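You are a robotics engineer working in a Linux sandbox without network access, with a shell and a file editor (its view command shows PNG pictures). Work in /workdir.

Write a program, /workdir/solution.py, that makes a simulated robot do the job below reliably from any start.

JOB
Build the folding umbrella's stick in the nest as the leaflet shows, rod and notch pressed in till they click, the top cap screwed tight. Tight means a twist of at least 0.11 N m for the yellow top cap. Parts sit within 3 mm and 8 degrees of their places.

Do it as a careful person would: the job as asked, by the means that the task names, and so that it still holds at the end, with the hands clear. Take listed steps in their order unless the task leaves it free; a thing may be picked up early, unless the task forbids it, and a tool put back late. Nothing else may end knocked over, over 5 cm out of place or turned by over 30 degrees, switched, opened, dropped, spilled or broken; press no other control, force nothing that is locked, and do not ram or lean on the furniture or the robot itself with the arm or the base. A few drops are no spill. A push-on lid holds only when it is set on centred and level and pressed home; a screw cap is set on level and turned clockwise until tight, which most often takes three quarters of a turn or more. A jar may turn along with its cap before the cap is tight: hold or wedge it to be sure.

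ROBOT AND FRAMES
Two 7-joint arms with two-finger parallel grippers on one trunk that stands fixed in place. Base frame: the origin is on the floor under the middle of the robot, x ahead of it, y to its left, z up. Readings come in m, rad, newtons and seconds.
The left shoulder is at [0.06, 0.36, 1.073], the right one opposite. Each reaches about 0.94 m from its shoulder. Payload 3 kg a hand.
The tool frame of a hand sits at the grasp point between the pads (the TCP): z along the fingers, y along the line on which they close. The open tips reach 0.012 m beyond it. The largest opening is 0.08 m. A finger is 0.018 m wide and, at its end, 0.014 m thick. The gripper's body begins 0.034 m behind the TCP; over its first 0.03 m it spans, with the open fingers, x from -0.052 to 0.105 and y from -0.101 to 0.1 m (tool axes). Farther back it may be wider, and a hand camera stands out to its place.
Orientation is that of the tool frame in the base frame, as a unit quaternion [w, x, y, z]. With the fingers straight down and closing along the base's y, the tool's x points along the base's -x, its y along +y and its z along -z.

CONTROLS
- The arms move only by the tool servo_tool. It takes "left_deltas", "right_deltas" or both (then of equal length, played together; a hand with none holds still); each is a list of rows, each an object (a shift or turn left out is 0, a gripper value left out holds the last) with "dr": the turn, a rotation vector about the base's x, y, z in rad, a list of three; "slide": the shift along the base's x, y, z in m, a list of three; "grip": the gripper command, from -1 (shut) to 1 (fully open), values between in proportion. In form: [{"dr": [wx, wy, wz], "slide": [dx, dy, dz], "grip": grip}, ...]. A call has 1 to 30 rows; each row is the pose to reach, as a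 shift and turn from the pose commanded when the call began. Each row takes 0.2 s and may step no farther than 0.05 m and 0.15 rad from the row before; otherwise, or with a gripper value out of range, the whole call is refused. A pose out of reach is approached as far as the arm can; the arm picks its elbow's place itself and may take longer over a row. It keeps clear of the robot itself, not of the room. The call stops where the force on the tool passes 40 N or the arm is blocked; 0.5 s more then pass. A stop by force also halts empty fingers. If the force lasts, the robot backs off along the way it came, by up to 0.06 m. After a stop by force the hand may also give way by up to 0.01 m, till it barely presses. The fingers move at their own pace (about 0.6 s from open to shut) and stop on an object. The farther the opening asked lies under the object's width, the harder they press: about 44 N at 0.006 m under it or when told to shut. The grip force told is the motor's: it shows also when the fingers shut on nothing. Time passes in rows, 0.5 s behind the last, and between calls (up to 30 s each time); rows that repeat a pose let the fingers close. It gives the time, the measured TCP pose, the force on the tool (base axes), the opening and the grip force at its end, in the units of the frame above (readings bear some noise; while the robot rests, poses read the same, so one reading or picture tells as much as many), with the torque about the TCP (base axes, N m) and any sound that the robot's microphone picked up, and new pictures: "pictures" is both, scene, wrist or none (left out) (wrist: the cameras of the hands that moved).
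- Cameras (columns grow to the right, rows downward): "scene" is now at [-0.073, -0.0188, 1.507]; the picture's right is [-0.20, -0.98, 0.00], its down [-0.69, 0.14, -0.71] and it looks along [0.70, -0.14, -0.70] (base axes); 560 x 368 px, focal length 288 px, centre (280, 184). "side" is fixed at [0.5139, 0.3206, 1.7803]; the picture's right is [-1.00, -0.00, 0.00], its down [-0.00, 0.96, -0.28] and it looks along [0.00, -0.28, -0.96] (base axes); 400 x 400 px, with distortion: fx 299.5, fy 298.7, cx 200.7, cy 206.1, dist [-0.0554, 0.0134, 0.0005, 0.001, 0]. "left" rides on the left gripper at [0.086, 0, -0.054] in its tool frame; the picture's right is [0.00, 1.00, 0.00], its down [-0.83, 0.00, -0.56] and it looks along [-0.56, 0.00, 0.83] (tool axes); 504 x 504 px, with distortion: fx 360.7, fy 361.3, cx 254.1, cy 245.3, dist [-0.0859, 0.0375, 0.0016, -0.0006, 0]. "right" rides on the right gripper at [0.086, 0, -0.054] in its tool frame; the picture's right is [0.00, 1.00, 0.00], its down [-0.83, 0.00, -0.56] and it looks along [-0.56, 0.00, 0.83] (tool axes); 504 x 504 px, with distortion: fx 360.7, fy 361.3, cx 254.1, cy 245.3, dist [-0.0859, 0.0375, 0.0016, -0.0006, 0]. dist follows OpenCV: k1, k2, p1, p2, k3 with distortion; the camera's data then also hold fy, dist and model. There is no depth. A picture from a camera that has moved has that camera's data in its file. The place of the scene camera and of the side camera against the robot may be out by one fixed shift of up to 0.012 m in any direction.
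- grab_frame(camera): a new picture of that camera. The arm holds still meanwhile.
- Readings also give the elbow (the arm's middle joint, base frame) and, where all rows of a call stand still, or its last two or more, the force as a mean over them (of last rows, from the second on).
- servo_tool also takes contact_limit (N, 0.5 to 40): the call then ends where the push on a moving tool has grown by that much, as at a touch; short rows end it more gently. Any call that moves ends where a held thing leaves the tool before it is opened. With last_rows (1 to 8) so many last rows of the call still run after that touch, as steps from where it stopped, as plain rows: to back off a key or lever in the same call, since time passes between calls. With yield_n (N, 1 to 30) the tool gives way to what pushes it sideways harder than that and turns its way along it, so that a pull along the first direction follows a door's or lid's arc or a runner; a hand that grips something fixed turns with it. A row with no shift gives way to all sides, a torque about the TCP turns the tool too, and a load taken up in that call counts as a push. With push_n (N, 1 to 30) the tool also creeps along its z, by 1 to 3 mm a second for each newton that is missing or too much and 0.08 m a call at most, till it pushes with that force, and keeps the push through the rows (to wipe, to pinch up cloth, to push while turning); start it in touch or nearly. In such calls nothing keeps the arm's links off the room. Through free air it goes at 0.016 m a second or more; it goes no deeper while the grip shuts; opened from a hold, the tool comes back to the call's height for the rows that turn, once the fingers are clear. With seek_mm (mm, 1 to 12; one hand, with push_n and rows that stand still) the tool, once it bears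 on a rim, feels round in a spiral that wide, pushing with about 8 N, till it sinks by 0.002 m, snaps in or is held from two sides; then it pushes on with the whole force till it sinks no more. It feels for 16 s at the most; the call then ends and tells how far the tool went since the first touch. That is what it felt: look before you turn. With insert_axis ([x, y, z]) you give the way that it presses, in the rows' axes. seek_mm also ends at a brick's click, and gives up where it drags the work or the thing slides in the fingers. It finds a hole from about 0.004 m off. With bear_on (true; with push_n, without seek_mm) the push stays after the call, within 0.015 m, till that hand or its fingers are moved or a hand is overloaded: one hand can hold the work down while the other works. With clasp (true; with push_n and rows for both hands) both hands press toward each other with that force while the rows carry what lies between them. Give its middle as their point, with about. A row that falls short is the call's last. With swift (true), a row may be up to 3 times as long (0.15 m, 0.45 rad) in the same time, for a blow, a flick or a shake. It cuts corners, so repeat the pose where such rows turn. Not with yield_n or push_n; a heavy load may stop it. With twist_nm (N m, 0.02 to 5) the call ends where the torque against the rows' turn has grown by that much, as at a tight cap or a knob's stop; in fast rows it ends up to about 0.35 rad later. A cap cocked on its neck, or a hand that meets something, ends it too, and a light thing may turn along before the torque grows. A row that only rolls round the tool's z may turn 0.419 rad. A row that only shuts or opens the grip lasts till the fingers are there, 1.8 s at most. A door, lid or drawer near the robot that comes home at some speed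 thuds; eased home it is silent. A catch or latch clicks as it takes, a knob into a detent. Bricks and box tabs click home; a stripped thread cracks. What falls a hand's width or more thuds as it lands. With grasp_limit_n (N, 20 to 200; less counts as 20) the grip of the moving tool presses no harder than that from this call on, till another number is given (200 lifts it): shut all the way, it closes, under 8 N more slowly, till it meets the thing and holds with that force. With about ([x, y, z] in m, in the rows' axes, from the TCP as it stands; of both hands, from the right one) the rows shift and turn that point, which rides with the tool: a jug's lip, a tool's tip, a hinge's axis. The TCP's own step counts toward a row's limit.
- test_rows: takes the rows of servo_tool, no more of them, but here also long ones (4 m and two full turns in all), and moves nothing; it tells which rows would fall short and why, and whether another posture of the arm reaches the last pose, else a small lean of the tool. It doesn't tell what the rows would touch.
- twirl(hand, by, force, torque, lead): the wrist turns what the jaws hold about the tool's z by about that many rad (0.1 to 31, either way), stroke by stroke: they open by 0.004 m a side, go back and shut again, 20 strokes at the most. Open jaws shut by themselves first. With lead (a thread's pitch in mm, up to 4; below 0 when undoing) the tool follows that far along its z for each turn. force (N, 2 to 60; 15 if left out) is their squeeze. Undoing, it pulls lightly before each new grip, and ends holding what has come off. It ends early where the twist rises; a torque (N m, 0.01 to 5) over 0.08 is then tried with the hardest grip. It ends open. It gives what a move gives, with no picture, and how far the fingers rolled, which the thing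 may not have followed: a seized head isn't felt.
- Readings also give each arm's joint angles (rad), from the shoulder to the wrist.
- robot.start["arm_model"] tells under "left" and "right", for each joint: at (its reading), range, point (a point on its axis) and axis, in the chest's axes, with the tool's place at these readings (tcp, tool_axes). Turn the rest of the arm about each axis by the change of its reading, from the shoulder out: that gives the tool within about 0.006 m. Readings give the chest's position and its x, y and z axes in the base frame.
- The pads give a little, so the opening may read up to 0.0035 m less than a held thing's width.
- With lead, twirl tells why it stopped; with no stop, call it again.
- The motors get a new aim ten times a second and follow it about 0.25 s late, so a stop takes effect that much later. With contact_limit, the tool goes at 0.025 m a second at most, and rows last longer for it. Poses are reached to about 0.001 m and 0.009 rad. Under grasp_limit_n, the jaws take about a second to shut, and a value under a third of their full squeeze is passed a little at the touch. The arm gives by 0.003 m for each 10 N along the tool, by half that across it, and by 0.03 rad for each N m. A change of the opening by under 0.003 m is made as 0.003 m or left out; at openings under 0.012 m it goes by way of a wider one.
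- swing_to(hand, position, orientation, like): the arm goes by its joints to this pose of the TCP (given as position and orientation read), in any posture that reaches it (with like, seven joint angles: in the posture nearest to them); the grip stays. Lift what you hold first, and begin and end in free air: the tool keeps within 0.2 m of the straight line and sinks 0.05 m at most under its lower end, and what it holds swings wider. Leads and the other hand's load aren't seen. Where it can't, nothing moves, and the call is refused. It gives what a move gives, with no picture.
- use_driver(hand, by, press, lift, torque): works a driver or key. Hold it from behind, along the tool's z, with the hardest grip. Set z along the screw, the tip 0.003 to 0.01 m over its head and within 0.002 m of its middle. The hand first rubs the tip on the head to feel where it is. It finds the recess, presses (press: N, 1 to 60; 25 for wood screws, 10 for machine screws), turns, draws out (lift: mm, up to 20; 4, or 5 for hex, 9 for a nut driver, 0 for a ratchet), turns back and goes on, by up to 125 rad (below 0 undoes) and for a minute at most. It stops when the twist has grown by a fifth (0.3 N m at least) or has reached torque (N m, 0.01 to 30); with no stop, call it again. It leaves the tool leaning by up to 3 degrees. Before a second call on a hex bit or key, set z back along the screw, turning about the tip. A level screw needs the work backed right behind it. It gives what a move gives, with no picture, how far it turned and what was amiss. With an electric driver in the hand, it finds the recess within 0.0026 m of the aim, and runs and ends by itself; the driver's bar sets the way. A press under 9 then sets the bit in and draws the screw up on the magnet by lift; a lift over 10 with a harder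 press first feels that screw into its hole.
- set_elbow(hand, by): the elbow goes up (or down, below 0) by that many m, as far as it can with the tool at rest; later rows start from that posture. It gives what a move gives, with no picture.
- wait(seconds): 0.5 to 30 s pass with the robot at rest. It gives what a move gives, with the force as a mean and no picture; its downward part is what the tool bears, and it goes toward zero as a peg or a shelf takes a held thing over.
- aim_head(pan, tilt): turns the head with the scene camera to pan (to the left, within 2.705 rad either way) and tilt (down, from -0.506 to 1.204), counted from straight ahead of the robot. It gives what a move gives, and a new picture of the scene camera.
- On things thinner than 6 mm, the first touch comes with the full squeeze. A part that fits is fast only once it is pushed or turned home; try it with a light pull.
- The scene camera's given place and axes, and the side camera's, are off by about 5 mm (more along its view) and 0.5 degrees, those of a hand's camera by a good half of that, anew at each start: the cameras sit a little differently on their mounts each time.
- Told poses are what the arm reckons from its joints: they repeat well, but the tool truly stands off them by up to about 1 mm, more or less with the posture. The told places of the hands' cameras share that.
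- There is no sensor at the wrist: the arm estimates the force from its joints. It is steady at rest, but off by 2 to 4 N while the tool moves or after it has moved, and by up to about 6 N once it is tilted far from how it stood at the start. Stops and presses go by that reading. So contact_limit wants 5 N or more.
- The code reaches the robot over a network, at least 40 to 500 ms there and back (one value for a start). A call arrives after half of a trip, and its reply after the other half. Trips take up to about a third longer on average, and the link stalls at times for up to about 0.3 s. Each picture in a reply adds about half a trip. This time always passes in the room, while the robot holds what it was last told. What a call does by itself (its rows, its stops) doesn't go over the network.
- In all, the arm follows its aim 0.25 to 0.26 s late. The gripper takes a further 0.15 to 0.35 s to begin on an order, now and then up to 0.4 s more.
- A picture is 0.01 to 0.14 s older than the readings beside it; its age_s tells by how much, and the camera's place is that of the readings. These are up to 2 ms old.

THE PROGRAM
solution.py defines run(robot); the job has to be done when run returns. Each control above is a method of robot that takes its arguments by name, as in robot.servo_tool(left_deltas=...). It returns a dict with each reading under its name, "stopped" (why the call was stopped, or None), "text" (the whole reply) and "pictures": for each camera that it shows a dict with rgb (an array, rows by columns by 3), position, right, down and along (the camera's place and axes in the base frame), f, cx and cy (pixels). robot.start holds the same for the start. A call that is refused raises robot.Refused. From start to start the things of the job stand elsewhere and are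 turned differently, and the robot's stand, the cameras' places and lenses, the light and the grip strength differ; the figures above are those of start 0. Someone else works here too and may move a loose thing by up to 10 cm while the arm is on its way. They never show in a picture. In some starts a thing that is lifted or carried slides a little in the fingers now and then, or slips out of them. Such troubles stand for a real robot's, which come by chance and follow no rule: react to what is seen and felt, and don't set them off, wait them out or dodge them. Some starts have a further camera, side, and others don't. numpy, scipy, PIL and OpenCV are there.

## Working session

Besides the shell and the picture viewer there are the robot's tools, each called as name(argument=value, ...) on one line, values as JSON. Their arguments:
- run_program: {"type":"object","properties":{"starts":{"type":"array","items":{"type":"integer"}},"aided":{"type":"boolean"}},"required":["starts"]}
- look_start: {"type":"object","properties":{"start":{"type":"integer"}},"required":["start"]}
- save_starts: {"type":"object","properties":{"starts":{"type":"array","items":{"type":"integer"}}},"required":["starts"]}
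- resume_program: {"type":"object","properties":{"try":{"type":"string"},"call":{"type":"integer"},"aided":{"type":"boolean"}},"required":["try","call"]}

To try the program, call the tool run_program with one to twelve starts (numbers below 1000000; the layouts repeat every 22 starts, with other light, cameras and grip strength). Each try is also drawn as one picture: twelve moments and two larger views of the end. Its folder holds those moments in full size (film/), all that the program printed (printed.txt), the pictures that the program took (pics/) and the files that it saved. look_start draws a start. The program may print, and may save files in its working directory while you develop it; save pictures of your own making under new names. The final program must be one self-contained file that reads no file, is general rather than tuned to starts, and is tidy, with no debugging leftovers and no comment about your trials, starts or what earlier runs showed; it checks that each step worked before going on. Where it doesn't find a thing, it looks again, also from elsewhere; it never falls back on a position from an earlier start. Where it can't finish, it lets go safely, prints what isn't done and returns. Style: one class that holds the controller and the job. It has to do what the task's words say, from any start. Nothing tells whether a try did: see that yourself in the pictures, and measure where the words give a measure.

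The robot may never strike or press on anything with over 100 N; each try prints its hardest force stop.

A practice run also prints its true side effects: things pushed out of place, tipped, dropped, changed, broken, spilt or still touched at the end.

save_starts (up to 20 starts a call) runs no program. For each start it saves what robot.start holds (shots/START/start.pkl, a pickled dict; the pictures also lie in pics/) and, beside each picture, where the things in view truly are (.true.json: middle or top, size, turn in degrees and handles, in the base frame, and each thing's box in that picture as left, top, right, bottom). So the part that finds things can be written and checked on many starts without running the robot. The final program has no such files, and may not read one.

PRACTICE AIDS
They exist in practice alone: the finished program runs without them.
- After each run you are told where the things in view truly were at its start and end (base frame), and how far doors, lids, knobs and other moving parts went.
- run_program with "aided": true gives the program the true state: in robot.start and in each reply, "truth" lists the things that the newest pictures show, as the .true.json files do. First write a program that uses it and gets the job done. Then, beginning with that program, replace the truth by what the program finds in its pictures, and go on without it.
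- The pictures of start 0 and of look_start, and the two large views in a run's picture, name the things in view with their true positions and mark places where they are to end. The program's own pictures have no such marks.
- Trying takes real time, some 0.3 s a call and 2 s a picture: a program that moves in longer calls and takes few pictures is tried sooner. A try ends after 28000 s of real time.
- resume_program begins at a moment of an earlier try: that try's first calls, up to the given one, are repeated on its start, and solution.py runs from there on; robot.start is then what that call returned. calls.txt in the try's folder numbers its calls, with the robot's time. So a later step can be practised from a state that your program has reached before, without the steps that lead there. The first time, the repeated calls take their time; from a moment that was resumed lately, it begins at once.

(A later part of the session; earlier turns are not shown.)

```bash
cd /workdir && ls && wc -l src/* && cat src/80_job.py
```

```text
core.py
pics
runs
shots
solution.py
src
start0
tools
v
   50 src/00_head.py
   69 src/10_helpers.py
  166 src/12_shapes.py
   46 src/15_class.py
  123 src/20_arm.py
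  137 src/30_move.py
  184 src/40_see.py
  229 src/50_find.py
  188 src/60_look.py
  179 src/70_grasp.py
  282 src/80_job.py
    4 src/90_run.py
 1657 total

    # ---------------------------------------------------------------- handling parts

    def grips_width(self, hand, width):
        return -4 * MM < self.opening(hand) - width < 2.5 * MM

    def check_hold(self, hand):
        name = self.held[hand].name
        if not self.grips_width(hand, PARTS[name].width):
            raise Trouble(f"the {name} is no longer in the {hand} hand")

    def in_hand(self, hand):
        """Where the held part is."""
        return carried(self.held[hand], *self.pose(hand))

    def others(self, name):
        return [thing for key, thing in self.bodies.items() if key != name and len(thing.shape.bands)]

    def reach_for(self, name, stance):
        """Takes a last look at a part and brings the open fingers round it. Gives the TCP's place."""
        hand, thing = stance.hand, self.bodies[name]
        self.set_fingers(hand, stance.opening)
        self.travel(hand, stance.before)
        seen = self.fit(thing, self.photograph(hand), freedom(np.diag([1.5, 1.5, 0.2]) * MM), 0.0, self.others(name))
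        if seen.support < 0.22:
            raise Trouble(f"the {name} is no longer where it was")
        self.bodies[name], place = seen, stance.p + seen.p - thing.p
        self.glide(hand, place + 0.6 * stance.way_out, stance.R)
        tips_low = abs((place + FINGER_TIP * stance.R[:, 2])[2] - cover_of(seen)[:, 2].min()) < 2.5 * MM
        self.glide(hand, place - 2 * MM * tips_low * Z, stance.R, contact_limit=6 if tips_low else 8)
        if np.linalg.norm(self.pose(hand)[0] - place) > 3 * MM:
            self.shift(hand, stance.way_out)
            raise Trouble(f"the fingers met something on their way to the {name}")
        return place

    def pick(self, name, plan):
        """Grips the part and lifts it."""
        hand, stance = plan.hand, plan.pick
        self.park(OTHER[hand])
        self.reach_for(name, stance)
        self.set_fingers(hand, 0.0)
        if not self.grips_width(hand, PARTS[name].width):
            self.withdraw(stance)
            raise Trouble(f"the fingers did not close on the {name}")
        held = seen_from(self.bodies.pop(name), *self.pose(hand))
        held = held if held.R[:, 2] @ plan.held.R[:, 2] > 0 else flipped(held)
        self.held[hand] = body(name, held.p * [1, 0, 1], R=axes_from(held.R[:, 2] * [1, 0, 1], Y))
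        self.shift(hand, APPROACH * Z, step=0.01)
        self.check_hold(hand)

    def withdraw(self, stance):
        self.set_fingers(stance.hand, stance.opening)
        self.shift(stance.hand, stance.way_out)

    def let_go(self, hand):
        """Opens the fingers and draws them off upward. Gives the pose at which the part was left."""
        thing, self.held[hand] = self.in_hand(hand), None
        self.set_fingers(hand, PARTS[thing.name].width + SPARE_OPENING)
        self.shift(hand, 0.04 * Z, step=0.012)
        return thing

    def put_down(self, stance):
        """Sets the held part on the bench."""
        hand, name = stance.hand, self.held[stance.hand].name
        self.travel(hand, stance.before)
        self.glide(hand, stance.p - 0.5 * MM * Z, stance.R, step=0.005, contact_limit=6)
        self.bodies[name] = self.let_go(hand)

    def set_aside(self, hand):
        """Sets the held part down wherever there is room for it."""
        self.park(OTHER[hand])
        held, world = self.held[hand], self.world()
        for goal in self.bench_goals(held.name):
            stance = self.stance(hand, self.hand_poses(held, goal.feet, goal.axes, goal.rise * Z, world), world)
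            if stance.cost < np.inf:
                return self.put_down(stance)

    # ---------------------------------------------------------------- building the stick

    def watch(self, hand, target, postures=(), shunned=()):
        """Points this hand's camera at the target across the other's view. Gives the cameras that show it.

        It leaves room for the other arm's postures, and looks from another side than the shunned places.
        """
        holder = OTHER[hand]
        p, R = self.pose(holder)
        azimuth, elevation, distance = grid(np.arange(24) * np.pi / 12, np.radians([8, 20, 35]), [0.16, 0.21, 0.27])
        ways = bearing(azimuth, elevation)
        eyes = target + ways * distance[:, None]
        across = np.abs(unit(ways * [1, 1, 0]) @ unit((p + R @ self.arms[holder].eye - target) * [1, 1, 0] + 1e-9))
        fixed = np.vstack([self.clutter, cover_of(self.bodies["leaflet"]), self.arm_as_obstacle(holder)])
        price = 8 * distance + 3 * across ** 2 + elevation + 4 * self.sight_price(eyes, target, fixed)
        for place in shunned:
            price += 6 * np.maximum(0, 1 - angle_between(ways * [1, 1, 0], (place - target) * [1, 1, 0]))
        self.set_fingers(hand, WIDE_OPEN)
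        aimed = self.aim_camera(hand, eyes, target, price, 0.015, [self.arm_as_obstacle(holder, q) for q in postures])
        return list(OTHER) if aimed else [holder]

    def views_of_stick(self, cameras, newcomer):
        """New views, shifted so that they show what is built so far where it is known to stand."""
        views, nest = self.photograph(*cameras), self.bodies["nest"]
        stick = self.fit(body(len(self.done), nest.p, R=nest.R), views,
                         freedom(np.diag([0.5, 0.5, 0.1]) * MM, [0.006 * X, 0.006 * Y]), 1.5, [newcomer], 0.005)
        for view, offset in zip(views, stick.offsets):
            view.offset = offset
        return views

    def measure(self, hand, cameras):
        """Measures the held part and the one that it goes onto, in the same pictures. Tells whether it could."""
        views = self.views_of_stick(cameras, self.in_hand(hand))
        self.check_hold(hand)
        expected, (p, R) = self.in_hand(hand), self.pose(hand)
        onto = PARTS[expected.name].onto
        base = self.fit(self.bodies[onto], views, freedom(np.diag([0.8, 0.8, 0.01]) * MM, [0.008 * X, 0.008 * Y]),
                        0.0, [expected, *self.others(onto)], 0.005)
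        slides = freedom((R * [2 * MM, 0.3 * MM, 3 * MM]).T, [0.005 * np.cross(R[:, 1], expected.R[:, 2])])
        pivot = np.hstack([np.cross(0.06 * R[:, 1], on_axis(expected, 0.5) - p), 0.06 * R[:, 1]])
        held = None
        for slide, gain in ((0.3, 1.0), (1.0, 1.12), (3.0, 1.25)):
            seen = self.fit(expected, views, slide * np.vstack([slides, pivot]), 0.5, [base, *self.others(onto)], 0.02)
            held = seen if not held or seen.support > gain * held.support else held
        if min(base.support, held.support) > 0.15:
            self.bodies[onto], self.held[hand] = base, seen_from(held, p, R)
        return min(base.support, held.support) > 0.15

    def bring_foot(self, hand, offset, upright=False, **options):
        """Moves the held part's foot to that offset from the stick's mouth, and sets the part upright if asked."""
        held, (p, R) = self.in_hand(hand), self.pose(hand)
        spin = turn(np.cross(held.R[:, 2], Z) * upright)
        self.glide(hand, self.mouth(held.name) + offset + spin @ (p - held.p), spin @ R, **options)
        self.check_hold(hand)

    def line_up(self, hand, cameras):
        """Brings the held part upright and over the middle of the stick. Tells whether it got there."""
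        for _ in range(4):
            if not self.measure(hand, cameras):
                return False
            held = self.in_hand(hand)
            off = held.p - self.mouth(held.name) - HOVER * Z
            if np.hypot(*off[:2]) < 1.5 * MM and abs(off[2]) < 4 * MM and angle_between(held.R[:, 2], Z) < 0.015:
                return True
            self.bring_foot(hand, HOVER * Z, True)
        return np.linalg.norm(off) < 5 * MM

    def lower(self, hand, offset):
        """Lowers the held part from that offset over the mouth. Tells whether it got to its place."""
        for height in (7 * MM, 2.5 * MM):
            self.bring_foot(hand, offset + height * Z, contact_limit=8)
        name = self.held[hand].name
        level = self.bodies["nest"].p[2] + PARTS[name].let_go
        beyond = 1.5 * MM * (PARTS[name].let_go == PARTS[name].seat)
        self.shift(hand, (level - beyond - self.in_hand(hand).p[2]) * Z, step=0.005, contact_limit=8)
        self.check_hold(hand)
        # A long part may have slid along its axis unseen, so that it arrives early.
        short = 0.6 * (self.mouth(name)[2] - level) if name in LONG else 2.5 * MM
        return self.in_hand(hand).p[2] - level < short

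    def press(self, hand):
        """Pushes the held part down till it clicks, and eases off again. Tells whether it clicked."""
        idle, depth = self.force(hand)[2], 0.0
        while not self.clicked and depth < 0.03 and self.force(hand)[2] - idle < 27:
            depth += 4 * MM
            if self.shift(hand, -4 * MM * Z, step=0.002)["stopped"]:
                return self.clicked
        if depth:
            self.shift(hand, min(depth, (self.force(hand)[2] - idle) / 1600) * Z, step=0.004)
        return self.clicked

    def insert(self, stance):
        """Sets the held part onto the stick, presses it home if it is to click, and lets go."""
        hand, name, shunned = stance.hand, self.held[stance.hand].name, []
        self.travel(hand, stance.before)
        self.bring_foot(hand, HOVER * Z, contact_limit=6)
        for attempt in range(3):
            cameras = self.watch(OTHER[hand], self.mouth(name) + HOVER / 2 * Z, [stance.there], shunned)
            shunned.append(self.pose(OTHER[hand])[0])
            around = (1 + 0.6 * attempt) * MM * bearing((np.arange(6 * bool(attempt)) + attempt / 2) * np.pi / 3)
            if self.line_up(hand, cameras) and any(self.lower(hand, offset) for offset in [np.zeros(3), *around]):
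                if not PARTS[name].clicks or self.press(hand):
                    self.bodies[name] = self.let_go(hand)
                    return self.confirm(self.seated(name), cameras, 3.5 * MM)
            self.shift(hand, (self.mouth(name)[2] + HOVER - self.in_hand(hand).p[2]) * Z, step=0.01)
            self.check_hold(hand)
        raise Trouble(f"the {name} does not go into its place")

    def confirm(self, wanted, cameras, tolerance):
        """Checks in new pictures that a part sits on the stick at the wanted height."""
        name = wanted.name
        seen = self.fit(wanted, self.views_of_stick(cameras, wanted),
                        freedom(np.diag([1, 1, 1.5]) * MM, [0.01 * X, 0.01 * Y]), 0.5, self.others(name), 0.01)
        if seen.support < 0.2 or abs(seen.p[2] - wanted.p[2]) > tolerance:
            raise Trouble(f"the {name} does not sit in its place")
        self.bodies[name] = body(name, seen.p * [1, 1, 0] + wanted.p[2] * Z)

    def turn_tight(self, stance):
        """Turns the cap stroke by stroke till it has twice withstood the full twist. Tells whether it has."""
        hand, place, turned, tight = stance.hand, self.reach_for("cap", stance), 0.0, 0
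        lowest = self.seated("cap").p[2] + CAP_GRIP - THREAD
        for _ in range(int(45 / stance.stroke)):
            reply = self.call("twirl", hand=hand, by=stance.stroke, force=15, torque=TIGHT, lead=PITCH / MM)
            turned += reply["fingers rolled"]
            tight = tight + 1 if "torque asked for" in reply["text"] else 0
            if tight == 2 or reply["stopped"]:
                break
            self.glide(hand, np.append(place[:2], max(place[2] - turned * PITCH / (2 * np.pi), lowest)), stance.R)
        self.withdraw(stance)
        return tight == 2

    def screw_cap(self):
        """Screws the cap tight while the other hand keeps the notch from turning."""
        plan = self.screw_plan()
        turner, holder = plan.turner, plan.holder
        self.park(turner.hand)
        self.reach_for("notch", holder)
        try:
            self.set_fingers(holder.hand, 0.0)
            if not self.grips_width(holder.hand, SKIRT_WIDTH):
                raise Trouble("the fingers did not close on the notch")
            if not self.turn_tight(turner):
                raise Trouble("the cap did not come tight")
        finally:
            self.withdraw(holder)
        tight = body("cap", self.seated("cap").p - THREAD * Z)
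        self.confirm(tight, self.watch(holder.hand, tight.p), THREAD / 2)

    def is_on(self, name):
        """Whether the part was last seen in its place, and has clicked if it is to."""
        thing, seated = self.bodies[name], self.seated(name)
        return (self.threaded(thing) and thing.p[2] - seated.p[2] < 3 * MM and angle_between(thing.R[:, 2], Z) < 0.08
                and (self.clicked or not PARTS[name].clicks))

    def add(self, name):
        """Fetches a part and puts it on the stick, beginning anew where something goes wrong."""
        moves, self.clicked = 0, False
        for attempt in range(10):
            try:
                if attempt or name not in ON_BOARD:
                    self.locate(name)
                if self.is_on(name):
                    self.bodies[name] = self.seated(name)
                else:
                    plan = self.choose_plan(name, moves)
                    self.pick(name, plan)
                    if not plan.to_stick:
                        self.put_down(plan.put)
                        moves += 1
                        continue
                    self.insert(plan.put)
                return self.screw_cap() if name == "cap" else None
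            except (Trouble, self.robot.Refused) as trouble:
                print(f"Trying again: {trouble}.")
                self.empty_hands()
        raise Trouble(f"the {name} could not be put on")

    def carries(self, hand):
        """Whether something hangs in the fingers, clear of the stick."""
        return self.held[hand] and self.opening(hand) > 3 * MM and not self.threaded(self.in_hand(hand))

    def empty_hands(self):
        """Sets down what is still carried, at worst on whatever is below, and opens the fingers."""
        for hand in OTHER:
            if self.carries(hand):
                with contextlib.suppress(Trouble):
                    self.set_aside(hand)
            if self.carries(hand):
                self.shift(hand, (self.bench - self.pose(hand)[0][2]) * Z, step=0.01, contact_limit=6)
            if self.held[hand]:
                self.let_go(hand)

    def build(self):
        """Does the job, or as much of it as can be done, and takes the hands away."""
        try:
            self.learn_bench()
            for name in PARTS:
                self.add(name)
                self.done.append(name)
            print("The stick is built and its cap is tight.")
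        except (Trouble, self.robot.Refused) as trouble:
            print(f"Giving up: {trouble}. Not done: {', '.join(name for name in PARTS if name not in self.done)}.")
        for hand in OTHER:
            with contextlib.suppress(Trouble, self.robot.Refused):
                self.park(hand)
```

```bash
cd /workdir && cat tools/lg.sh tools/sum.sh tools/mk.sh; sh tools/lg.sh 025_start6 'screw_cap' 260 | head -80
```

```text
# usage: lg.sh RUN [from-pattern] ; compact log
f=$(ls -d /workdir/runs/$1* | head -1)/log.txt
sed -n "/${2:-.}/,\$p" $f | sed 's/ lead 0.00//; s/true tilt//; s/servo_tool //; s/None \[\] //; s/np\.//g; s/   */ /g; s/\[ /[/g; s/ \]/]/g' | cut -c1-${3:-170}
# usage: sum.sh RUN ; key lines
for d in /workdir/runs/$1*; do r=$(basename $d); echo "## $r"; sh /workdir/tools/lg.sh $r '=====' 400 | grep -E "${2:-DROP|TROUBLE|STAGE|None|False|left the|Traceback|Error|crack|thud|^end}" | grep -v "heard: snap" | sed 's/stopped in row.*got//; s/; the commanded pose is now the measured one//' | cut -c1-${3:-170}; done
cd /workdir && cat src/00_head.py src/10_helpers.py src/12_shapes.py src/1[5-9]*.py src/[2-8]*.py > core.py && cat core.py "$@" > solution.py
288 565 ===== screw_cap real 449s
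292 580 reach_for notch
298 592 fit notch [719.03 28.48 891.13] tilt 1.6 s 0.38 err [0.46 -1.48 0.12] 0 moved [0.3 -1.94 0.06] off [0. 0.]
300 595 . right [718.3 24.8 888.1] F [-0.2 -1.4 -5.] open 41.3
301 597 turn_tight
301 597 reach_for cap
306 606 fit cap [718.38 32.01 916.94] tilt 0.0 s 0.41 err [-0.62 2.01 0.34] 0 moved [-0.9 1.25 -0.12] off [0. 0.]
308 610 . left [718.2 32.1 928.3] F [0.2 0.2 -0.6] open 39.8
309 618 . twirl left [719.2 31.5 927.8] F [1.2 1.6 -2.3] open 38.4
309 618 ['fingers rolled: 1.571', 'strokes: 2'] q7 -2.01 T -0.11 0.04 [('cap', 0.925, 15.0), ('not', 0.906, -40.0)]
311 630 . twirl left [719.1 31.1 929.9] F [0.5 -0.5 -2.4] open 38.4
311 630 ['fingers rolled: 1.571', 'strokes: 2'] q7 -2.0 T -0.05 -0.05 [('cap', 0.925, -75.0), ('not', 0.906, -40.0)]
313 642 . twirl left [719.4 31.5 929.6] F [0.2 3.7 0.] open 38.4
313 642 ['fingers rolled: 1.571', 'strokes: 2'] q7 -2.0 T -0.03 0.14 [('cap', 0.925, -165.0), ('not', 0.906, -40.0)]
315 654 . twirl left [719.3 31.7 929.7] F [0.9 1. -0.2] open 38.4
315 654 ['fingers rolled: 1.571', 'strokes: 2'] q7 -2.0 T -0.11 0.11 [('cap', 0.924, 105.0), ('not', 0.906, -41.0)]
317 666 . twirl left [719.3 31.8 929.] F [-0.1 0.4 -1.] open 38.4
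317 666 ['fingers rolled: 1.571', 'strokes: 2'] q7 -1.99 T -0.15 -0.1 [('cap', 0.924, 15.0), ('not', 0.906, -41.0)]
319 678 . twirl left [718.9 31.7 929.] F [-1.6 -0.2 -1.7] open 38.4
319 678 ['fingers rolled: 1.571', 'strokes: 2'] q7 -1.99 T 0.02 0.14 [('cap', 0.924, -75.0), ('not', 0.906, -41.0)]
321 690 . twirl left [718.4 31.6 928.6] F [0.6 -0.4 1.6] open 38.4
321 690 ['fingers rolled: 1.571', 'strokes: 2'] q7 -1.99 T -0.08 -0.02 [('cap', 0.924, -165.0), ('not', 0.906, -41.0)]
323 702 . twirl left [719.3 31.4 928.5] F [-1.1 0.6 0.7] open 38.4
323 702 ['fingers rolled: 1.571', 'strokes: 2'] q7 -1.98 T -0.13 0.06 [('cap', 0.923, 105.0), ('not', 0.906, -41.0)]
325 715 . twirl left [719.8 31.9 928.3] F [1.4 0.5 0.6] open 38.4
325 715 ['fingers rolled: 1.571', 'strokes: 2'] q7 -1.98 T -0.07 -0.02 [('cap', 0.923, 15.0), ('not', 0.906, -41.0)]
327 727 . twirl left [719.8 31.5 927.6] F [0.1 1. 0.] open 38.4
327 727 ['fingers rolled: 1.571', 'strokes: 2'] q7 -1.98 T -0.11 -0.05 [('cap', 0.923, -75.0), ('not', 0.906, -41.0)]
329 739 . twirl left [719.6 32. 927.9] F [-0.2 0.8 -1.6] open 38.4
329 739 ['fingers rolled: 1.571', 'strokes: 2'] q7 -1.99 T -0.04 -0.01 [('cap', 0.923, -166.0), ('not', 0.906, -41.0)]
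331 751 . twirl left [719.2 31.2 927.7] F [1.6 1.7 -0.7] open 38.4
331 751 ['fingers rolled: 1.571', 'strokes: 2'] q7 -1.98 T -0.1 -0.06 [('cap', 0.922, 104.0), ('not', 0.906, -41.0)]
333 763 . twirl left [718.3 31.8 927.2] F [-1.8 0.9 -0.6] open 38.4
333 763 ['fingers rolled: 1.571', 'strokes: 2'] q7 -1.98 T -0.11 0.06 [('cap', 0.922, 14.0), ('not', 0.906, -41.0)]
335 775 . twirl left [719.1 31.7 927.1] F [0.1 0.6 -0.7] open 38.4
335 775 ['fingers rolled: 1.571', 'strokes: 2'] q7 -1.97 T -0.02 -0.1 [('cap', 0.922, -76.0), ('not', 0.906, -41.0)]
337 787 . twirl left [718.8 30.9 926.2] F [2.9 1.1 -0.2] open 38.4
337 787 ['fingers rolled: 1.571', 'strokes: 2'] q7 -1.98 T -0.06 -0.08 [('cap', 0.922, -167.0), ('not', 0.906, -42.0)]
339 808 . twirl left the twist at the wrist rose to the torque asked for [] [718.2 30.9 927.1] F [1.3 1. -1.2] open 38.2
339 808 ['fingers rolled: 1.222', 'strokes: 3', 'stopped: the twist at the wrist rose to the torque asked for'] q7 -1.18 T -0.14 -0.07 [('cap', 0.921, 92.0), ('not', 0.906, -48.0)]
343 814 TROUBLE the cap did not come tight
343 814 empty_hands
349 825 inspect cap [718.81 30.27 912.02] tilt 0.3 s 0.71 lead 0.35 err [-0.22 1.24 -0.58] 0
349 825 ===== screw_cap real 749s
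351 840 reach_for notch
355 846 fit notch [718.79 27.73 891.16] tilt 1.6 s 0.43 err [0.21 -1.23 0.16] 0 moved [-0.24 -0.75 0.04] off [0. 0.]
357 850 . right [718.2 23.8 888.1] F [-1. -1.2 -4.] open 41.3
358 852 turn_tight
358 852 reach_for cap
363 860 fit cap [721.44 26.3 917.21] tilt 0.0 s 0.16 err [2.44 -2.7 4.61] 0 moved [1.57 -2.26 0.16] off [0. 0.]
363 860 TROUBLE the cap is no longer where it was
365 863 empty_hands
371 876 inspect cap [719.25 30.37 912.17] tilt 0.4 s 0.73 lead 0.36 err [0.2 1.36 -0.43] 0
371 876 ===== screw_cap real 791s
373 891 reach_for notch
377 897 fit notch [719.12 27.8 891.18] tilt 1.6 s 0.42 err [0.54 -1.16 0.17] 0 moved [0.33 0.07 0.01] off [0. 0.]
379 900 . right [718. 24.3 888.1] F [-0.6 -0.6 -4.] open 40.6
380 902 turn_tight
380 902 reach_for cap
385 912 fit cap [721.27 26.48 917.16] tilt 0.0 s 0.19 err [2.27 -3.52 4.56] 0 moved [1.63 -1.33 0.11] off [0. 0.]
385 912 TROUBLE the cap is no longer where it was
387 915 empty_hands
393 928 inspect cap [718.98 30.64 911.99] tilt 0.4 s 0.73 lead 0.37 err [-0.07 0.65 -0.61] 0
393 928 ===== screw_cap real 831s
395 941 reach_for notch
399 948 fit notch [718.68 28.45 891.18] tilt 1.6 s 0.43 err [0.1 -1.51 0.18] 0 moved [-0.44 0.65 0.] off [0. 0.]
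401 951 . right [717.6 25.6 887.9] F [-0.6 -1.3 -4.3] open 40.6
402 953 turn_tight
402 953 reach_for cap
407 960 fit cap [720.61 27.12 917.04] tilt 0.0 s 0.18 err [1.61 -2.88 4.44] 0 moved [0.65 -0.76 -0.01] off [0. 0.]
407 960 TROUBLE the cap is no longer where it was
409 963 empty_hands
415 976 inspect cap [718.95 30.44 911.9] tilt 0.4 s 0.73 lead 0.36 err [-0.1 0.44 -0.7] 0
415 976 ===== screw_cap real 865s
417 990 reach_for notch
421 997 fit notch [718.69 28.46 891.18] tilt 1.6 s 0.42 err [0.12 -1.5 0.18] 0 moved [0.01 0.01 0.] off [0. 0.]
423 1000 . right [717.8 24.5 887.8] F [0.1 -1.1 -4.5] open 40.6
424 1002 turn_tight
424 1002 reach_for cap
429 1009 fit cap [721.27 26.59 917.09] tilt 0.0 s 0.18 err [2.27 -3.41 4.49] 0 moved [1.74 -1.93 0.04] off [0. 0.]
```

```bash
cd /workdir && cat src/00_head.py src/10_helpers.py src/12_shapes.py src/15_class.py src/20_arm.py
```

```text
"""Builds the folding umbrella's stick in its nest, in the order of the leaflet.

Every part is a solid of revolution. It is found by its colour, and its pose is measured by laying
its outline over the edges in the hand cameras' pictures. Grasps, views and paths are chosen with a
model of the arms and of what stands on the bench. While one hand holds a part over the stick, the
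other looks on from the side; at the end it holds the notch while the cap is screwed on.

Lengths are in m and angles in rad, but the tables of shapes are in mm.
"""
import contextlib
import itertools
from types import SimpleNamespace as Record

import cv2
import numpy as np
from scipy.spatial.distance import cdist
from scipy.spatial.transform import Rotation

MM = 0.001
X, Y, Z = np.eye(3)
OTHER = {"left": "right", "right": "left"}
SIDE = {"left": 1.0, "right": -1.0}
WIDE_OPEN = 0.08
SAFE_HEIGHT = 0.99  # the hands stay above this till the bench has been seen
SPARE_OPENING = 0.010  # the fingers pass a part with this much more than its width
APPROACH = 0.05  # a hand takes its last look from this far over a part
HOVER = 0.014  # a part is lined up this far over the one that it goes onto
CAP_GRIP = 0.0135  # height of the turning hand's TCP over the cap's foot
SKIRT_GRIP = 0.001  # the middle of the holding hand's pads is this far under the notch's foot
TWIRL_OPENING = 0.04  # the fingers open this far between strokes on the cap
PITCH = 0.001  # of the cap's thread
THREAD = 0.004  # the cap comes down this far as it is screwed on
SKIRT_WIDTH = 0.0196
TIGHT = 0.16  # the twist to which the cap is screwed, N m
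OVERVIEW = {"left": [(0.58, 0.02), (0.66, 0.24)], "right": [(0.72, -0.08), (0.56, -0.18), (0.68, -0.32)]}

# Boxes round the hand in tool axes: x, y and z from and to, then the room to keep round each.
# A finger's y counts from the face of its pad.
FINGER_BOXES = MM * np.array([(-9, 9, 0, 14.5, -5, 12, 0.5),
                              (-10, 10, 8, 20, -14, -5, 2),
                              (-10.5, 10.5, 12, 26.5, -34, -14, 2)])
HAND_BOXES = MM * np.array([(-20, 20, -103, 103, -56, -34, 4),
                            (-30, 30, -104, 104, -100, -56, 4),
                            (-52, -26, -18, 18, -78, -43, 4),
                            (68, 106, -16, 16, -80, -46, 4),
                            (25, 72, -7, 7, -100, -68, 4),
                            (-45, 45, -90, 90, -156, -100, 4)])
FINGER_TIP = 0.012
PAD_MIDDLE = np.array([0.0, 0.0, 3.5 * MM])
JOINT_LEVER = np.array([1.0, 1.0, 0.8, 0.8, 0.5, 0.5, 0.3])  # how much each joint's turn moves the hand


def unit(v):
    return v / np.linalg.norm(v, axis=-1, keepdims=True)


def turn(rotvec):
    """Rotation matrices for rotation vectors."""
    return Rotation.from_rotvec(np.array(rotvec, float)).as_matrix()


def turn_between(R_from, R_to):
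    """Rotation vectors, in base axes, that take one orientation to another."""
    return Rotation.from_matrix(R_to @ np.swapaxes(R_from, -1, -2)).as_rotvec()


def axes_from(z, y):
    """Orientations with the given z, and their y as near to the given one as can be."""
    z, y = np.broadcast_arrays(unit(np.asarray(z, float)), np.asarray(y, float))
    x = unit(np.cross(y, z))
    return np.stack([x, np.cross(z, x), z], -1)


def axes_along(z):
    """Some orientation with the given z."""
    return axes_from(z, np.eye(3)[np.argmin(np.abs(z))])


def bearing(azimuth, elevation=0.0):
    """Unit vectors of the given azimuths and elevations."""
    azimuth, elevation = np.broadcast_arrays(azimuth, elevation)
    return np.stack([np.cos(azimuth) * np.cos(elevation), np.sin(azimuth) * np.cos(elevation),
                     np.sin(elevation)], -1)


def angle_between(a, b):
    return np.arccos(np.clip(np.sum(unit(a) * unit(b), -1), -1, 1))


def rotated(R, v):
    """Each vector turned by its own matrix."""
    return (R @ np.asarray(v)[..., None])[..., 0]


def grid(*values):
    """All combinations of the values, as one array for each argument."""
    return [a.ravel() for a in np.meshgrid(*values, indexing="ij")]


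def spaced(low, high, step):
    return np.linspace(low, high, int(np.ceil(abs(high - low) / step)) + 1)


def balls(centres, radius):
    """Balls as rows of x, y, z and radius."""
    return np.column_stack([centres, np.broadcast_to(radius, len(centres))])


def hand_boxes(opening):
    finger = FINGER_BOXES + np.array([0, 0, 1, 1, 0, 0, 0]) * opening / 2
    mirrored = finger[:, [0, 1, 3, 2, 4, 5, 6]] * [1, 1, -1, -1, 1, 1, 1]
    return np.vstack([finger, mirrored, HAND_BOXES])


def box_skin(box, step):
    """Points on the faces of a box."""
    low, high = box[0:6:2], box[1:6:2]
    points = np.column_stack(grid(*[spaced(a, b, step) for a, b in zip(low, high)]))
    return points[np.any((points == low) | (points == high), 1)]


def circle_marks(radius, z, x=0.0, y=0.0):
    """Points round a level circle, each with its step to the next."""
    count = int(np.clip(2 * np.pi * radius / (1.5 * MM), 12, 64))
    outward = radius * bearing((np.arange(count) + 0.5) * 2 * np.pi / count)
    return np.hstack([outward + [x, y, z], np.cross(Z, outward) * 2 * np.pi / count])


def line_marks(corners, step=2 * MM):
    """Points along a chain of straight edges, each with its step to the next."""
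    marks = []
    for a, b in zip(corners, corners[1:]):
        count = int(np.ceil(np.linalg.norm(b - a) / step))
        along = np.tile((b - a) / count, (count, 1))
        marks.append(np.hstack([a + along * (np.arange(count)[:, None] + 0.5), along]))
    return np.vstack(marks)


def lathe(profile, x=0.0, y=0.0):
    """Points all over the solid that a profile (radius, height) sweeps round an upright axis."""
    closed = np.array([(0, profile[0][1]), *profile, (0, profile[-1][1])])
    dense = np.vstack([np.linspace(a, b, int(np.linalg.norm(b - a) / (4 * MM)) + 2)[1:]
                       for a, b in zip(closed, closed[1:])])
    steps = np.minimum(4.5 * MM / np.maximum(dense[:, 0], MM), 0.53)
    return np.vstack([r * bearing(spaced(0, 2 * np.pi, step)[1:]) + [x, y, z] for (r, z), step in zip(dense, steps)])


def shape(profile=(), circles=(), lines=(), line_step=2, posts=(), cover=()):
    """A shape, all in mm: its profile (radius, height), further circles and straight edges to be
    seen, and posts (radius, height, x, y) and balls that belong to it."""
    profile = np.array(profile, float).reshape(-1, 2) * MM
    marks = [circle_marks(*circle) for circle in [*profile, *(np.array(c) * MM for c in circles)]]
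    marks += [line_marks(np.array(corners) * MM, line_step * MM) for corners in lines]
    bands = np.array([(*a, *b) for a, b in zip(profile, profile[1:]) if b[1] > a[1]]).reshape(-1, 4)
    skins = [lathe([(r, 0), (r, z)], x, y) for r, z, x, y in np.reshape(posts, (-1, 4)) * MM]
    skins += [lathe(profile)] if len(profile) else []
    cover = np.vstack([np.reshape(cover, (-1, 4)) * MM] + [balls(skin, 0.0) for skin in skins])
    return Record(marks=np.vstack(marks), bands=bands, cover=cover, height=profile[:, 1].max(initial=0),
                  radius=profile[:, 0].max(initial=0))


def rectangle(x, y):
    return [(x, y, 0), (-x, y, 0), (-x, -y, 0), (x, -y, 0), (x, y, 0)]


def slab(x, y):
    """Small balls over a level rectangle."""
    return balls(np.column_stack(grid(spaced(1 - x, x - 1, 4.5), spaced(1 - y, y - 1, 4.5), [-0.7])), 1.0)


def a_frame():
    """Balls over the leaflet's stand: small ones at its near end, large ones farther along."""
    cover = []
    for ys, step in (([-207], 8), (spaced(-190, 190, 25), 22)):
        for z in spaced(0, 265, step):
            xs = spaced(-96.5 + 150.5 * z / 265, 96.5 - 40 * z / 265, step)
            cover.append(balls(np.column_stack(grid(xs if step < 10 else xs[[0, -1]], ys, [z])), step))
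    return np.vstack(cover)


SHAPES = {
    "handle": shape([(15, 0), (16, 1.3), (16, 44.8), (15.2, 46)], [(5, 46)]),
    "rod": shape([(3.5, 0), (3.5, 120)]),
    "silver tube": shape([(6.7, 0), (6.7, 7), (5, 7), (5, 104)], [(3.9, 0), (3.9, 104)]),
    "black tube": shape([(8.7, 0), (8.7, 7.3), (6.6, 7.3), (6.6, 110)], [(5.5, 0), (5.5, 110)]),
    "runner": shape([(10.4, 0), (10.4, 26.2), (15.5, 26.2), (15.5, 36)], [(7, 0), (7, 36)]),
    "notch": shape([(9.8, 0), (9.8, 10), (15.5, 10), (15.5, 18), (2.5, 18), (2.5, 30)], [(7, 0)]),
    "rosette": shape([(18.6, 0), (18.6, 4)], [(3.9, 0), (3.9, 4)]),
    "cap": shape([(12.4, 0), (12.4, 12), (9.6, 16.8)], [(3, 0)]),
    "nest": shape([(23.5, 0), (23.5, 14)], [(17, 13.4)], [rectangle(45, 55)], 4, cover=slab(45, 55)),
    "board": shape([], [(23, 5.5, -38, 90), (17, 5.5, -38, 90), (10.5, 22, 40, 90)], [rectangle(75, 125)], 6,
                   [(23, 6, -38, 90), (10.5, 22, 40, 90), (6, 8, -38, 30), (6, 14, -38, -30), (6, 13, -38, -90),
                    (6, 10, 40, -90)], slab(75, 125)),
    "leaflet": shape(lines=[[(-96.5, 0, 0), (-96.5, -210, 0), (54, -210, 265), (54, 0, 265)],
                            [(-96.5, -210, 0), (96.5, -210, 0)]], line_step=8, cover=a_frame()),
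    "pads": shape(lines=[[(x, side * y, z) for x, y, z in edge] for side in (1, -1)
                         for edge in ([(8.8, 41, 8.8), (8.8, 49, 8.8)], [(8.8, 49.6, 8), (8.8, 49.6, -5.5)],
                                      [(8, 49, -6.3), (-8, 49, -6.3)], [(-8.8, 41, -6.3), (-8.8, 48, -6.3)])],
                  line_step=0.7),
}


def body(name, p, axis=Z, R=None):
    """A shape at a pose: p is the middle of its foot, and the z of R is its axis."""
    R = axes_from(axis, Y if abs(axis[1]) < 0.9 else X) if R is None else R
    return Record(name=name, shape=SHAPES[name], p=np.array(p, float), R=R)


def carried(thing, p, R):
    """The body, given in a frame that stands at p, R, in the frame round it."""
    return body(thing.name, p + R @ thing.p, R=R @ thing.R)


def seen_from(thing, p, R):
    """The body in the frame that stands at p, R."""
    return body(thing.name, (thing.p - p) @ R, R=R.T @ thing.R)


def on_axis(thing, share):
    """The point at that share of the body's height."""
    return thing.p + share * thing.shape.height * thing.R[:, 2]


def flipped(thing):
    return body(thing.name, on_axis(thing, 1), -thing.R[:, 2])


def cover_of(thing):
    """The balls that cover a body."""
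    return balls(thing.shape.cover[:, :3] @ thing.R.T + thing.p, thing.shape.cover[:, 3])


def freedom(slides=(), turns=()):
    """Ways in which a pose may be off, as rows of shift and turn of one standard deviation."""
    return np.array([(*v, 0, 0, 0) for v in slides] + [(0, 0, 0, *v) for v in turns]).reshape(-1, 6)


# Ranges of redness, blueness and lightness, counted from those of the bench's wood.
COLOURS = {"wood": [(-0.1, 0.12), (-0.2, 0.16), (-1.0, 0.6)],
           "yellow": [(-0.2, 0.3), (-3.0, -0.3), (-1.8, 0.6)],
           "blue": [(-2.0, -0.4), (0.52, 3.0), (-1.8, 0.6)],
           "grey": [(-0.3, -0.14), (0.2, 0.44), (-1.0, 0.33)],
           "slate": [(-0.45, -0.29), (0.28, 0.5), (-0.8, 0.2)],
           "white": [(-0.3, -0.12), (0.16, 0.38), (0.25, 1.2)],
           "black": [(-0.25, 0.1), (0.02, 0.4), (-3.0, -0.7)]}
WORK_AREA = (0.42, 1.08), (-0.56, 0.45)
LONG = ("rod", "silver tube", "black tube")
REVERSIBLE = ("rod", "rosette")
BOARD_TOP, NEST_TOP = 12 * MM, 18 * MM
ON_BOARD = {"rod": MM * np.array([40, 90, 0]), "silver tube": MM * np.array([40, 30, 0]),
            "black tube": MM * np.array([40, -30, 0]), "rosette": MM * np.array([-38, -30, 10])}


def part(onto, seat, width, grips, colour="new", core=3.5, span=9, hole=0, clicks=False, let_go=None):
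    """A part, all in mm.

    It goes onto another one, with its foot at seat over the nest's plate, and is let go there or at
    let_go. It is held where it has that width, at one of the heights in grips. Seen from any side, its
    colour covers the radius core and ends within span. A blind hole is in its top (1) or foot (-1).
    """
    return Record(onto=onto, seat=seat * MM, let_go=(let_go or seat) * MM, width=width * MM, clicks=clicks,
                  grips=np.array(grips) * MM, colour=colour, core=core * MM, span=span * MM, hole=hole)


PARTS = {
    "handle": part("nest", 0, 32, (30, 35, 39, 43), "yellow", 15, 32, hole=1),
    "rod": part("handle", 24, 7, (92, 100, 108, 114, 75, 60), clicks=True),
    "silver tube": part("rod", 46, 10, (76, 84, 92, 98, 60, 44, 28, 18)),
    "black tube": part("silver tube", 53, 13.2, (82, 90, 98, 104, 65, 48, 31, 18)),
    "runner": part("black tube", 60, 31, (31, 34), "blue", 11, 27, let_go=100),
    "notch": part("black tube", 153, 31, (14, 17, 11), "grey", 10, 22, clicks=True),
    "rosette": part("notch", 171, 37.2, (2, 5, 8, 9.5), "white", 14, 21),
    "cap": part("notch", 179, 24.8, (9.5, 12, 7, 14, 4), "yellow", 9, 16, hole=-1),
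}


def stack(names):
    """The shape of the nest with these parts in their places."""
    layers = [(SHAPES["nest"], 0.0)] + [(SHAPES[name], PARTS[name].seat) for name in names]
    return Record(marks=np.vstack([form.marks + [0, 0, z, 0, 0, 0] for form, z in layers]),
                  bands=np.vstack([form.bands + [0, z, 0, z] for form, z in layers]),
                  height=max(form.height + z for form, z in layers), radius=SHAPES["nest"].radius)


SHAPES.update({count: stack(list(PARTS)[:count]) for count in range(len(PARTS) + 1)})


class Trouble(Exception):
    """A step did not work out."""


class StickBuilder:
    """The controller of both arms, and the job."""

    def __init__(self, robot):
        self.robot = robot
        self.state = dict(robot.start)
        self.arms = {hand: self.read_arm_model(hand) for hand in OTHER}
        for hand, arm in self.arms.items():
            aside = np.array([[0.44, 0.42 * SIDE[hand], 1.10]])
            arm.rest = self.solve(hand, aside, axes_from(-Z, bearing(2.2))[None])[0][0]
        self.bench = SAFE_HEIGHT
        self.clutter = np.array([[0.0, 0.0, -1.0, 0.0]])
        self.bare_wood = np.zeros((0, 3))
        self.first_views = []
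        self.bodies = {}
        self.done = []
        self.clicked = False
        self.held = {hand: None for hand in OTHER}
        self.random = np.random.default_rng(0)

    # ---------------------------------------------------------------- readings

    def call(self, control, **arguments):
        reply = getattr(self.robot, control)(**arguments)
        self.state.update(reply)
        self.clicked |= "snap" in reply["text"]
        return reply

    def pose(self, hand):
        w, x, y, z = self.state[hand + "_orientation"]
        return np.array(self.state[hand + "_position"]), Rotation.from_quat([x, y, z, w]).as_matrix()

    def joints(self, hand):
        return np.array(self.state[hand + "_joint angles"])

    def opening(self, hand):
        return self.state[hand + "_opening"]

    def force(self, hand):
        return np.array(self.state[hand + "_ft_force"])

    # ---------------------------------------------------------------- model of the arms

    def read_arm_model(self, hand):
        """The arm's joints and its camera's mount, in the base frame."""
        told = self.state["arm_model"][hand]
        chest, chest_axes = np.array(self.state["chest position"]), np.array(self.state["chest axes"])
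        limits = np.array(told["range"], float)
        limits[3, 0] = 0.52  # the arm is at full stretch here; the elbow is not to pass it
        axis = unit(np.array(told["axis"]) @ chest_axes)
        tool = np.array(told["tool_axes"]) @ chest_axes
        picture = self.state["pictures"].get(hand) or self.robot.grab_frame(camera=hand)["pictures"][hand]
        p, R = self.pose(hand)
        return Record(at=np.array(told["at"]), low=limits[:, 0], high=limits[:, 1], axis=axis,
                      cross=np.array([np.cross(np.eye(3), a) for a in axis]),
                      point=np.array(told["point"]) @ chest_axes + chest,
                      tcp=np.array(told["tcp"]) @ chest_axes + chest, tool=axes_from(tool[2], tool[1]),
                      eye=(picture["position"] - p) @ R, eye_error=np.zeros(3), trail=[],
                      eye_axes=R.T @ axes_from(picture["along"], picture["down"]))

    def chain(self, hand, q):
        """Joint points, joint axes, TCP and tool axes for rows of joint angles."""
        arm = self.arms[hand]
        R, shift = np.tile(np.eye(3), (len(q), 1, 1)), 0.0
        points, axes = [], []
        for j, K in enumerate(arm.cross):
            points.append(R @ arm.point[j] + shift)
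            axes.append(R @ arm.axis[j])
            angle = (q[:, j] - arm.at[j])[:, None, None]
            R = R @ (np.eye(3) + np.sin(angle) * K + (1 - np.cos(angle)) * (K @ K))
            shift = points[-1] - R @ arm.point[j]
        return np.stack(points, 1), np.stack(axes, 1), R @ arm.tcp + shift, R @ arm.tool

    def first_guess(self, hand, p, R):
        """Elbow-up postures toward tool poses, with the last joint turned to suit."""
        arm = self.arms[hand]
        wrist = p - 0.2 * R[:, :, 2] - arm.point[0]
        q = np.tile([0.0, 0.3, 0.0, 1.8, 0.0, 1.05, 0.0], (len(p), 1))
        q[:, 0] = np.arctan2(wrist[:, 1], wrist[:, 0]) * -SIDE[hand]
        rest = np.swapaxes(self.chain(hand, q)[3], 1, 2) @ R
        roll = -SIDE[hand] * np.arctan2(rest[:, 1, 0] - rest[:, 0, 1], rest[:, 0, 0] + rest[:, 1, 1])
        middle = (arm.low[6] + arm.high[6]) / 2
        q[:, 6] = (roll - middle + np.pi) % (2 * np.pi) - np.pi + middle
        return np.clip(q, arm.low, arm.high)

    def solve(self, hand, p, R, q=None):
        """Postures for rows of tool poses, and their strain (infinite where a pose isn't reached).

        With postures q to begin from, the joints move as little as they can, as under servo_tool.
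        """
        arm = self.arms[hand]
        free = q is None
        q = self.first_guess(hand, p, R) if free else np.broadcast_to(q, (len(p), 7))
        middle, half = (arm.low + arm.high) / 2, (arm.high - arm.low) / 2
        for left in range(45 if free else 16, -1, -1):
            points, axes, tcp, tool = self.chain(hand, q)
            miss = np.hstack([p - tcp, 0.2 * turn_between(tool, R)])
            J = np.concatenate([np.cross(axes, tcp[:, None] - points), 0.2 * axes], 2).transpose(0, 2, 1)
            if left:
                inverse = np.linalg.solve(J @ J.transpose(0, 2, 1) + 1e-4 * np.eye(6), J).transpose(0, 2, 1)
                pull = np.zeros_like(q)
                if free and left > 10:
                    pull = -0.5 * ((q - middle) / half) ** 7 - q * [0, 0, 0.12, 0, 0.03, 0, 0]
                    pull[:, 3] = 0
                step = pull + rotated(inverse, miss - rotated(J, pull))
                step /= np.maximum(1, np.abs(step).max(1, keepdims=True) / 0.3)
                q = np.clip(q + step, arm.low, arm.high)
        room = np.minimum(q - arm.low, arm.high - q)
        strain = np.sum(np.maximum(0, 1 - room / 0.45) ** 2, 1) * 3 + 0.1 * np.abs(q[:, 2])
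        strain += np.maximum(0, 1 - np.linalg.svd(J, compute_uv=False)[:, -1] / 0.05) ** 2 * 2
        return q, np.where((np.linalg.norm(miss, axis=1) < 0.001) & (room.min(1) > 0.04), strain, np.inf)

    def arm_balls(self, hand, points, axes):
        """Balls round upper arm, forearm and wrist: centres for each posture, and radii."""
        shoulder, elbow, wrist, flange = points[:, 1], points[:, 3], points[:, 5], points[:, 6]
        fore, bulge, tool = (-SIDE[hand] * axes[:, j] for j in (4, 5, 6))  # the left arm is mirrored
        cover = [((shoulder + elbow) / 2, 0.09), (elbow, 0.10), (wrist - 0.29 * fore, 0.085),
                 (wrist - 0.21 * fore, 0.07), (wrist - 0.14 * fore + 0.06 * bulge, 0.06),
                 (wrist - 0.07 * fore + 0.08 * bulge, 0.055), (wrist + 0.075 * bulge, 0.068), (wrist, 0.065),
                 (flange - 0.08 * tool, 0.055), (flange - 0.04 * tool, 0.055)]
        return np.stack([centre for centre, _ in cover], 1), np.array([radius for _, radius in cover])

    def arm_as_obstacle(self, hand, q=None, opening=None):
        """An arm as balls, as it stands or in a given posture."""
        points, axes, tcp, tool = self.chain(hand, np.array([self.joints(hand) if q is None else q]))
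        centres, radii = self.arm_balls(hand, points, axes)
        boxes = hand_boxes(self.opening(hand) if opening is None else opening)
        skin = np.vstack([box_skin(box, 0.015) for box in boxes])
        return np.vstack([balls(centres[0], radii + 0.01), balls(skin @ tool[0].T + tcp[0], 0.003)])

    def hand_clearance(self, p, R, opening, world, load=None):
        """Free room round the hand, and round the balls of its load, for rows of tool poses."""
        boxes = hand_boxes(opening)
        middle, half = (boxes[:, 0:6:2] + boxes[:, 1:6:2]) / 2, (boxes[:, 1:6:2] - boxes[:, 0:6:2]) / 2
        lowest = p[:, 2:] + R[:, 2] @ middle.T - np.abs(R[:, 2]) @ half.T - boxes[:, 6]
        room = np.minimum(lowest.min(1) - self.bench, 0.06)
        rows = np.flatnonzero(room > -0.005)
        pose, ball = np.nonzero(cdist((p - 0.04 * R[:, :, 2])[rows], world[:, :3]) - world[:, 3] < 0.18)
        pose, radius = rows[pose], world[ball, 3]
        near = np.einsum("nij,ni->nj", R[pose], world[ball, :3] - p[pose])
        if load is not None:
            room = np.minimum(room, (p[:, 2:] + R[:, 2] @ load[:, :3].T - load[:, 3]).min(1) - self.bench)
            np.minimum.at(room, pose, (cdist(near, load[:, :3]) - load[:, 3]).min(1, initial=np.inf) - radius)
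        across, along = np.abs(near[:, 0]) - radius, near[:, 2] - radius
        close = (along < -0.004) | ((along < 0.04) & (across < 0.04))
        near, pose, radius = near[close], pose[close], radius[close]
        gap = np.full(len(near), np.inf)
        for centre, size, margin in zip(middle, half, boxes[:, 6]) if len(near) else ():
            out = np.abs(near - centre) - size
            inside = np.minimum(np.maximum(np.maximum(out[:, 0], out[:, 1]), out[:, 2]), 0)
            out = np.maximum(out, 0)
            gap = np.minimum(gap, np.sqrt(np.einsum("ni,ni->n", out, out)) + inside - margin)
        np.minimum.at(room, pose, gap - radius)
        return room

    def clearance(self, hand, q, opening, world, load=None):
        """Free room round the whole arm for rows of joint angles."""
        points, axes, tcp, tool = self.chain(hand, q)
        centres, radii = self.arm_balls(hand, points, axes)
        gap = (cdist(centres.reshape(-1, 3), world[:, :3]) - world[:, 3]).min(1).reshape(len(q), -1)
        gap = np.minimum(gap, centres[:, :, 2] - self.bench) - radii
        trunk = np.minimum(tcp[:, 0], centres[:, 6:, 0].min(1)) - 0.24
        return np.minimum(np.minimum(gap.min(1), trunk), self.hand_clearance(tcp, tool, opening, world, load))
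```

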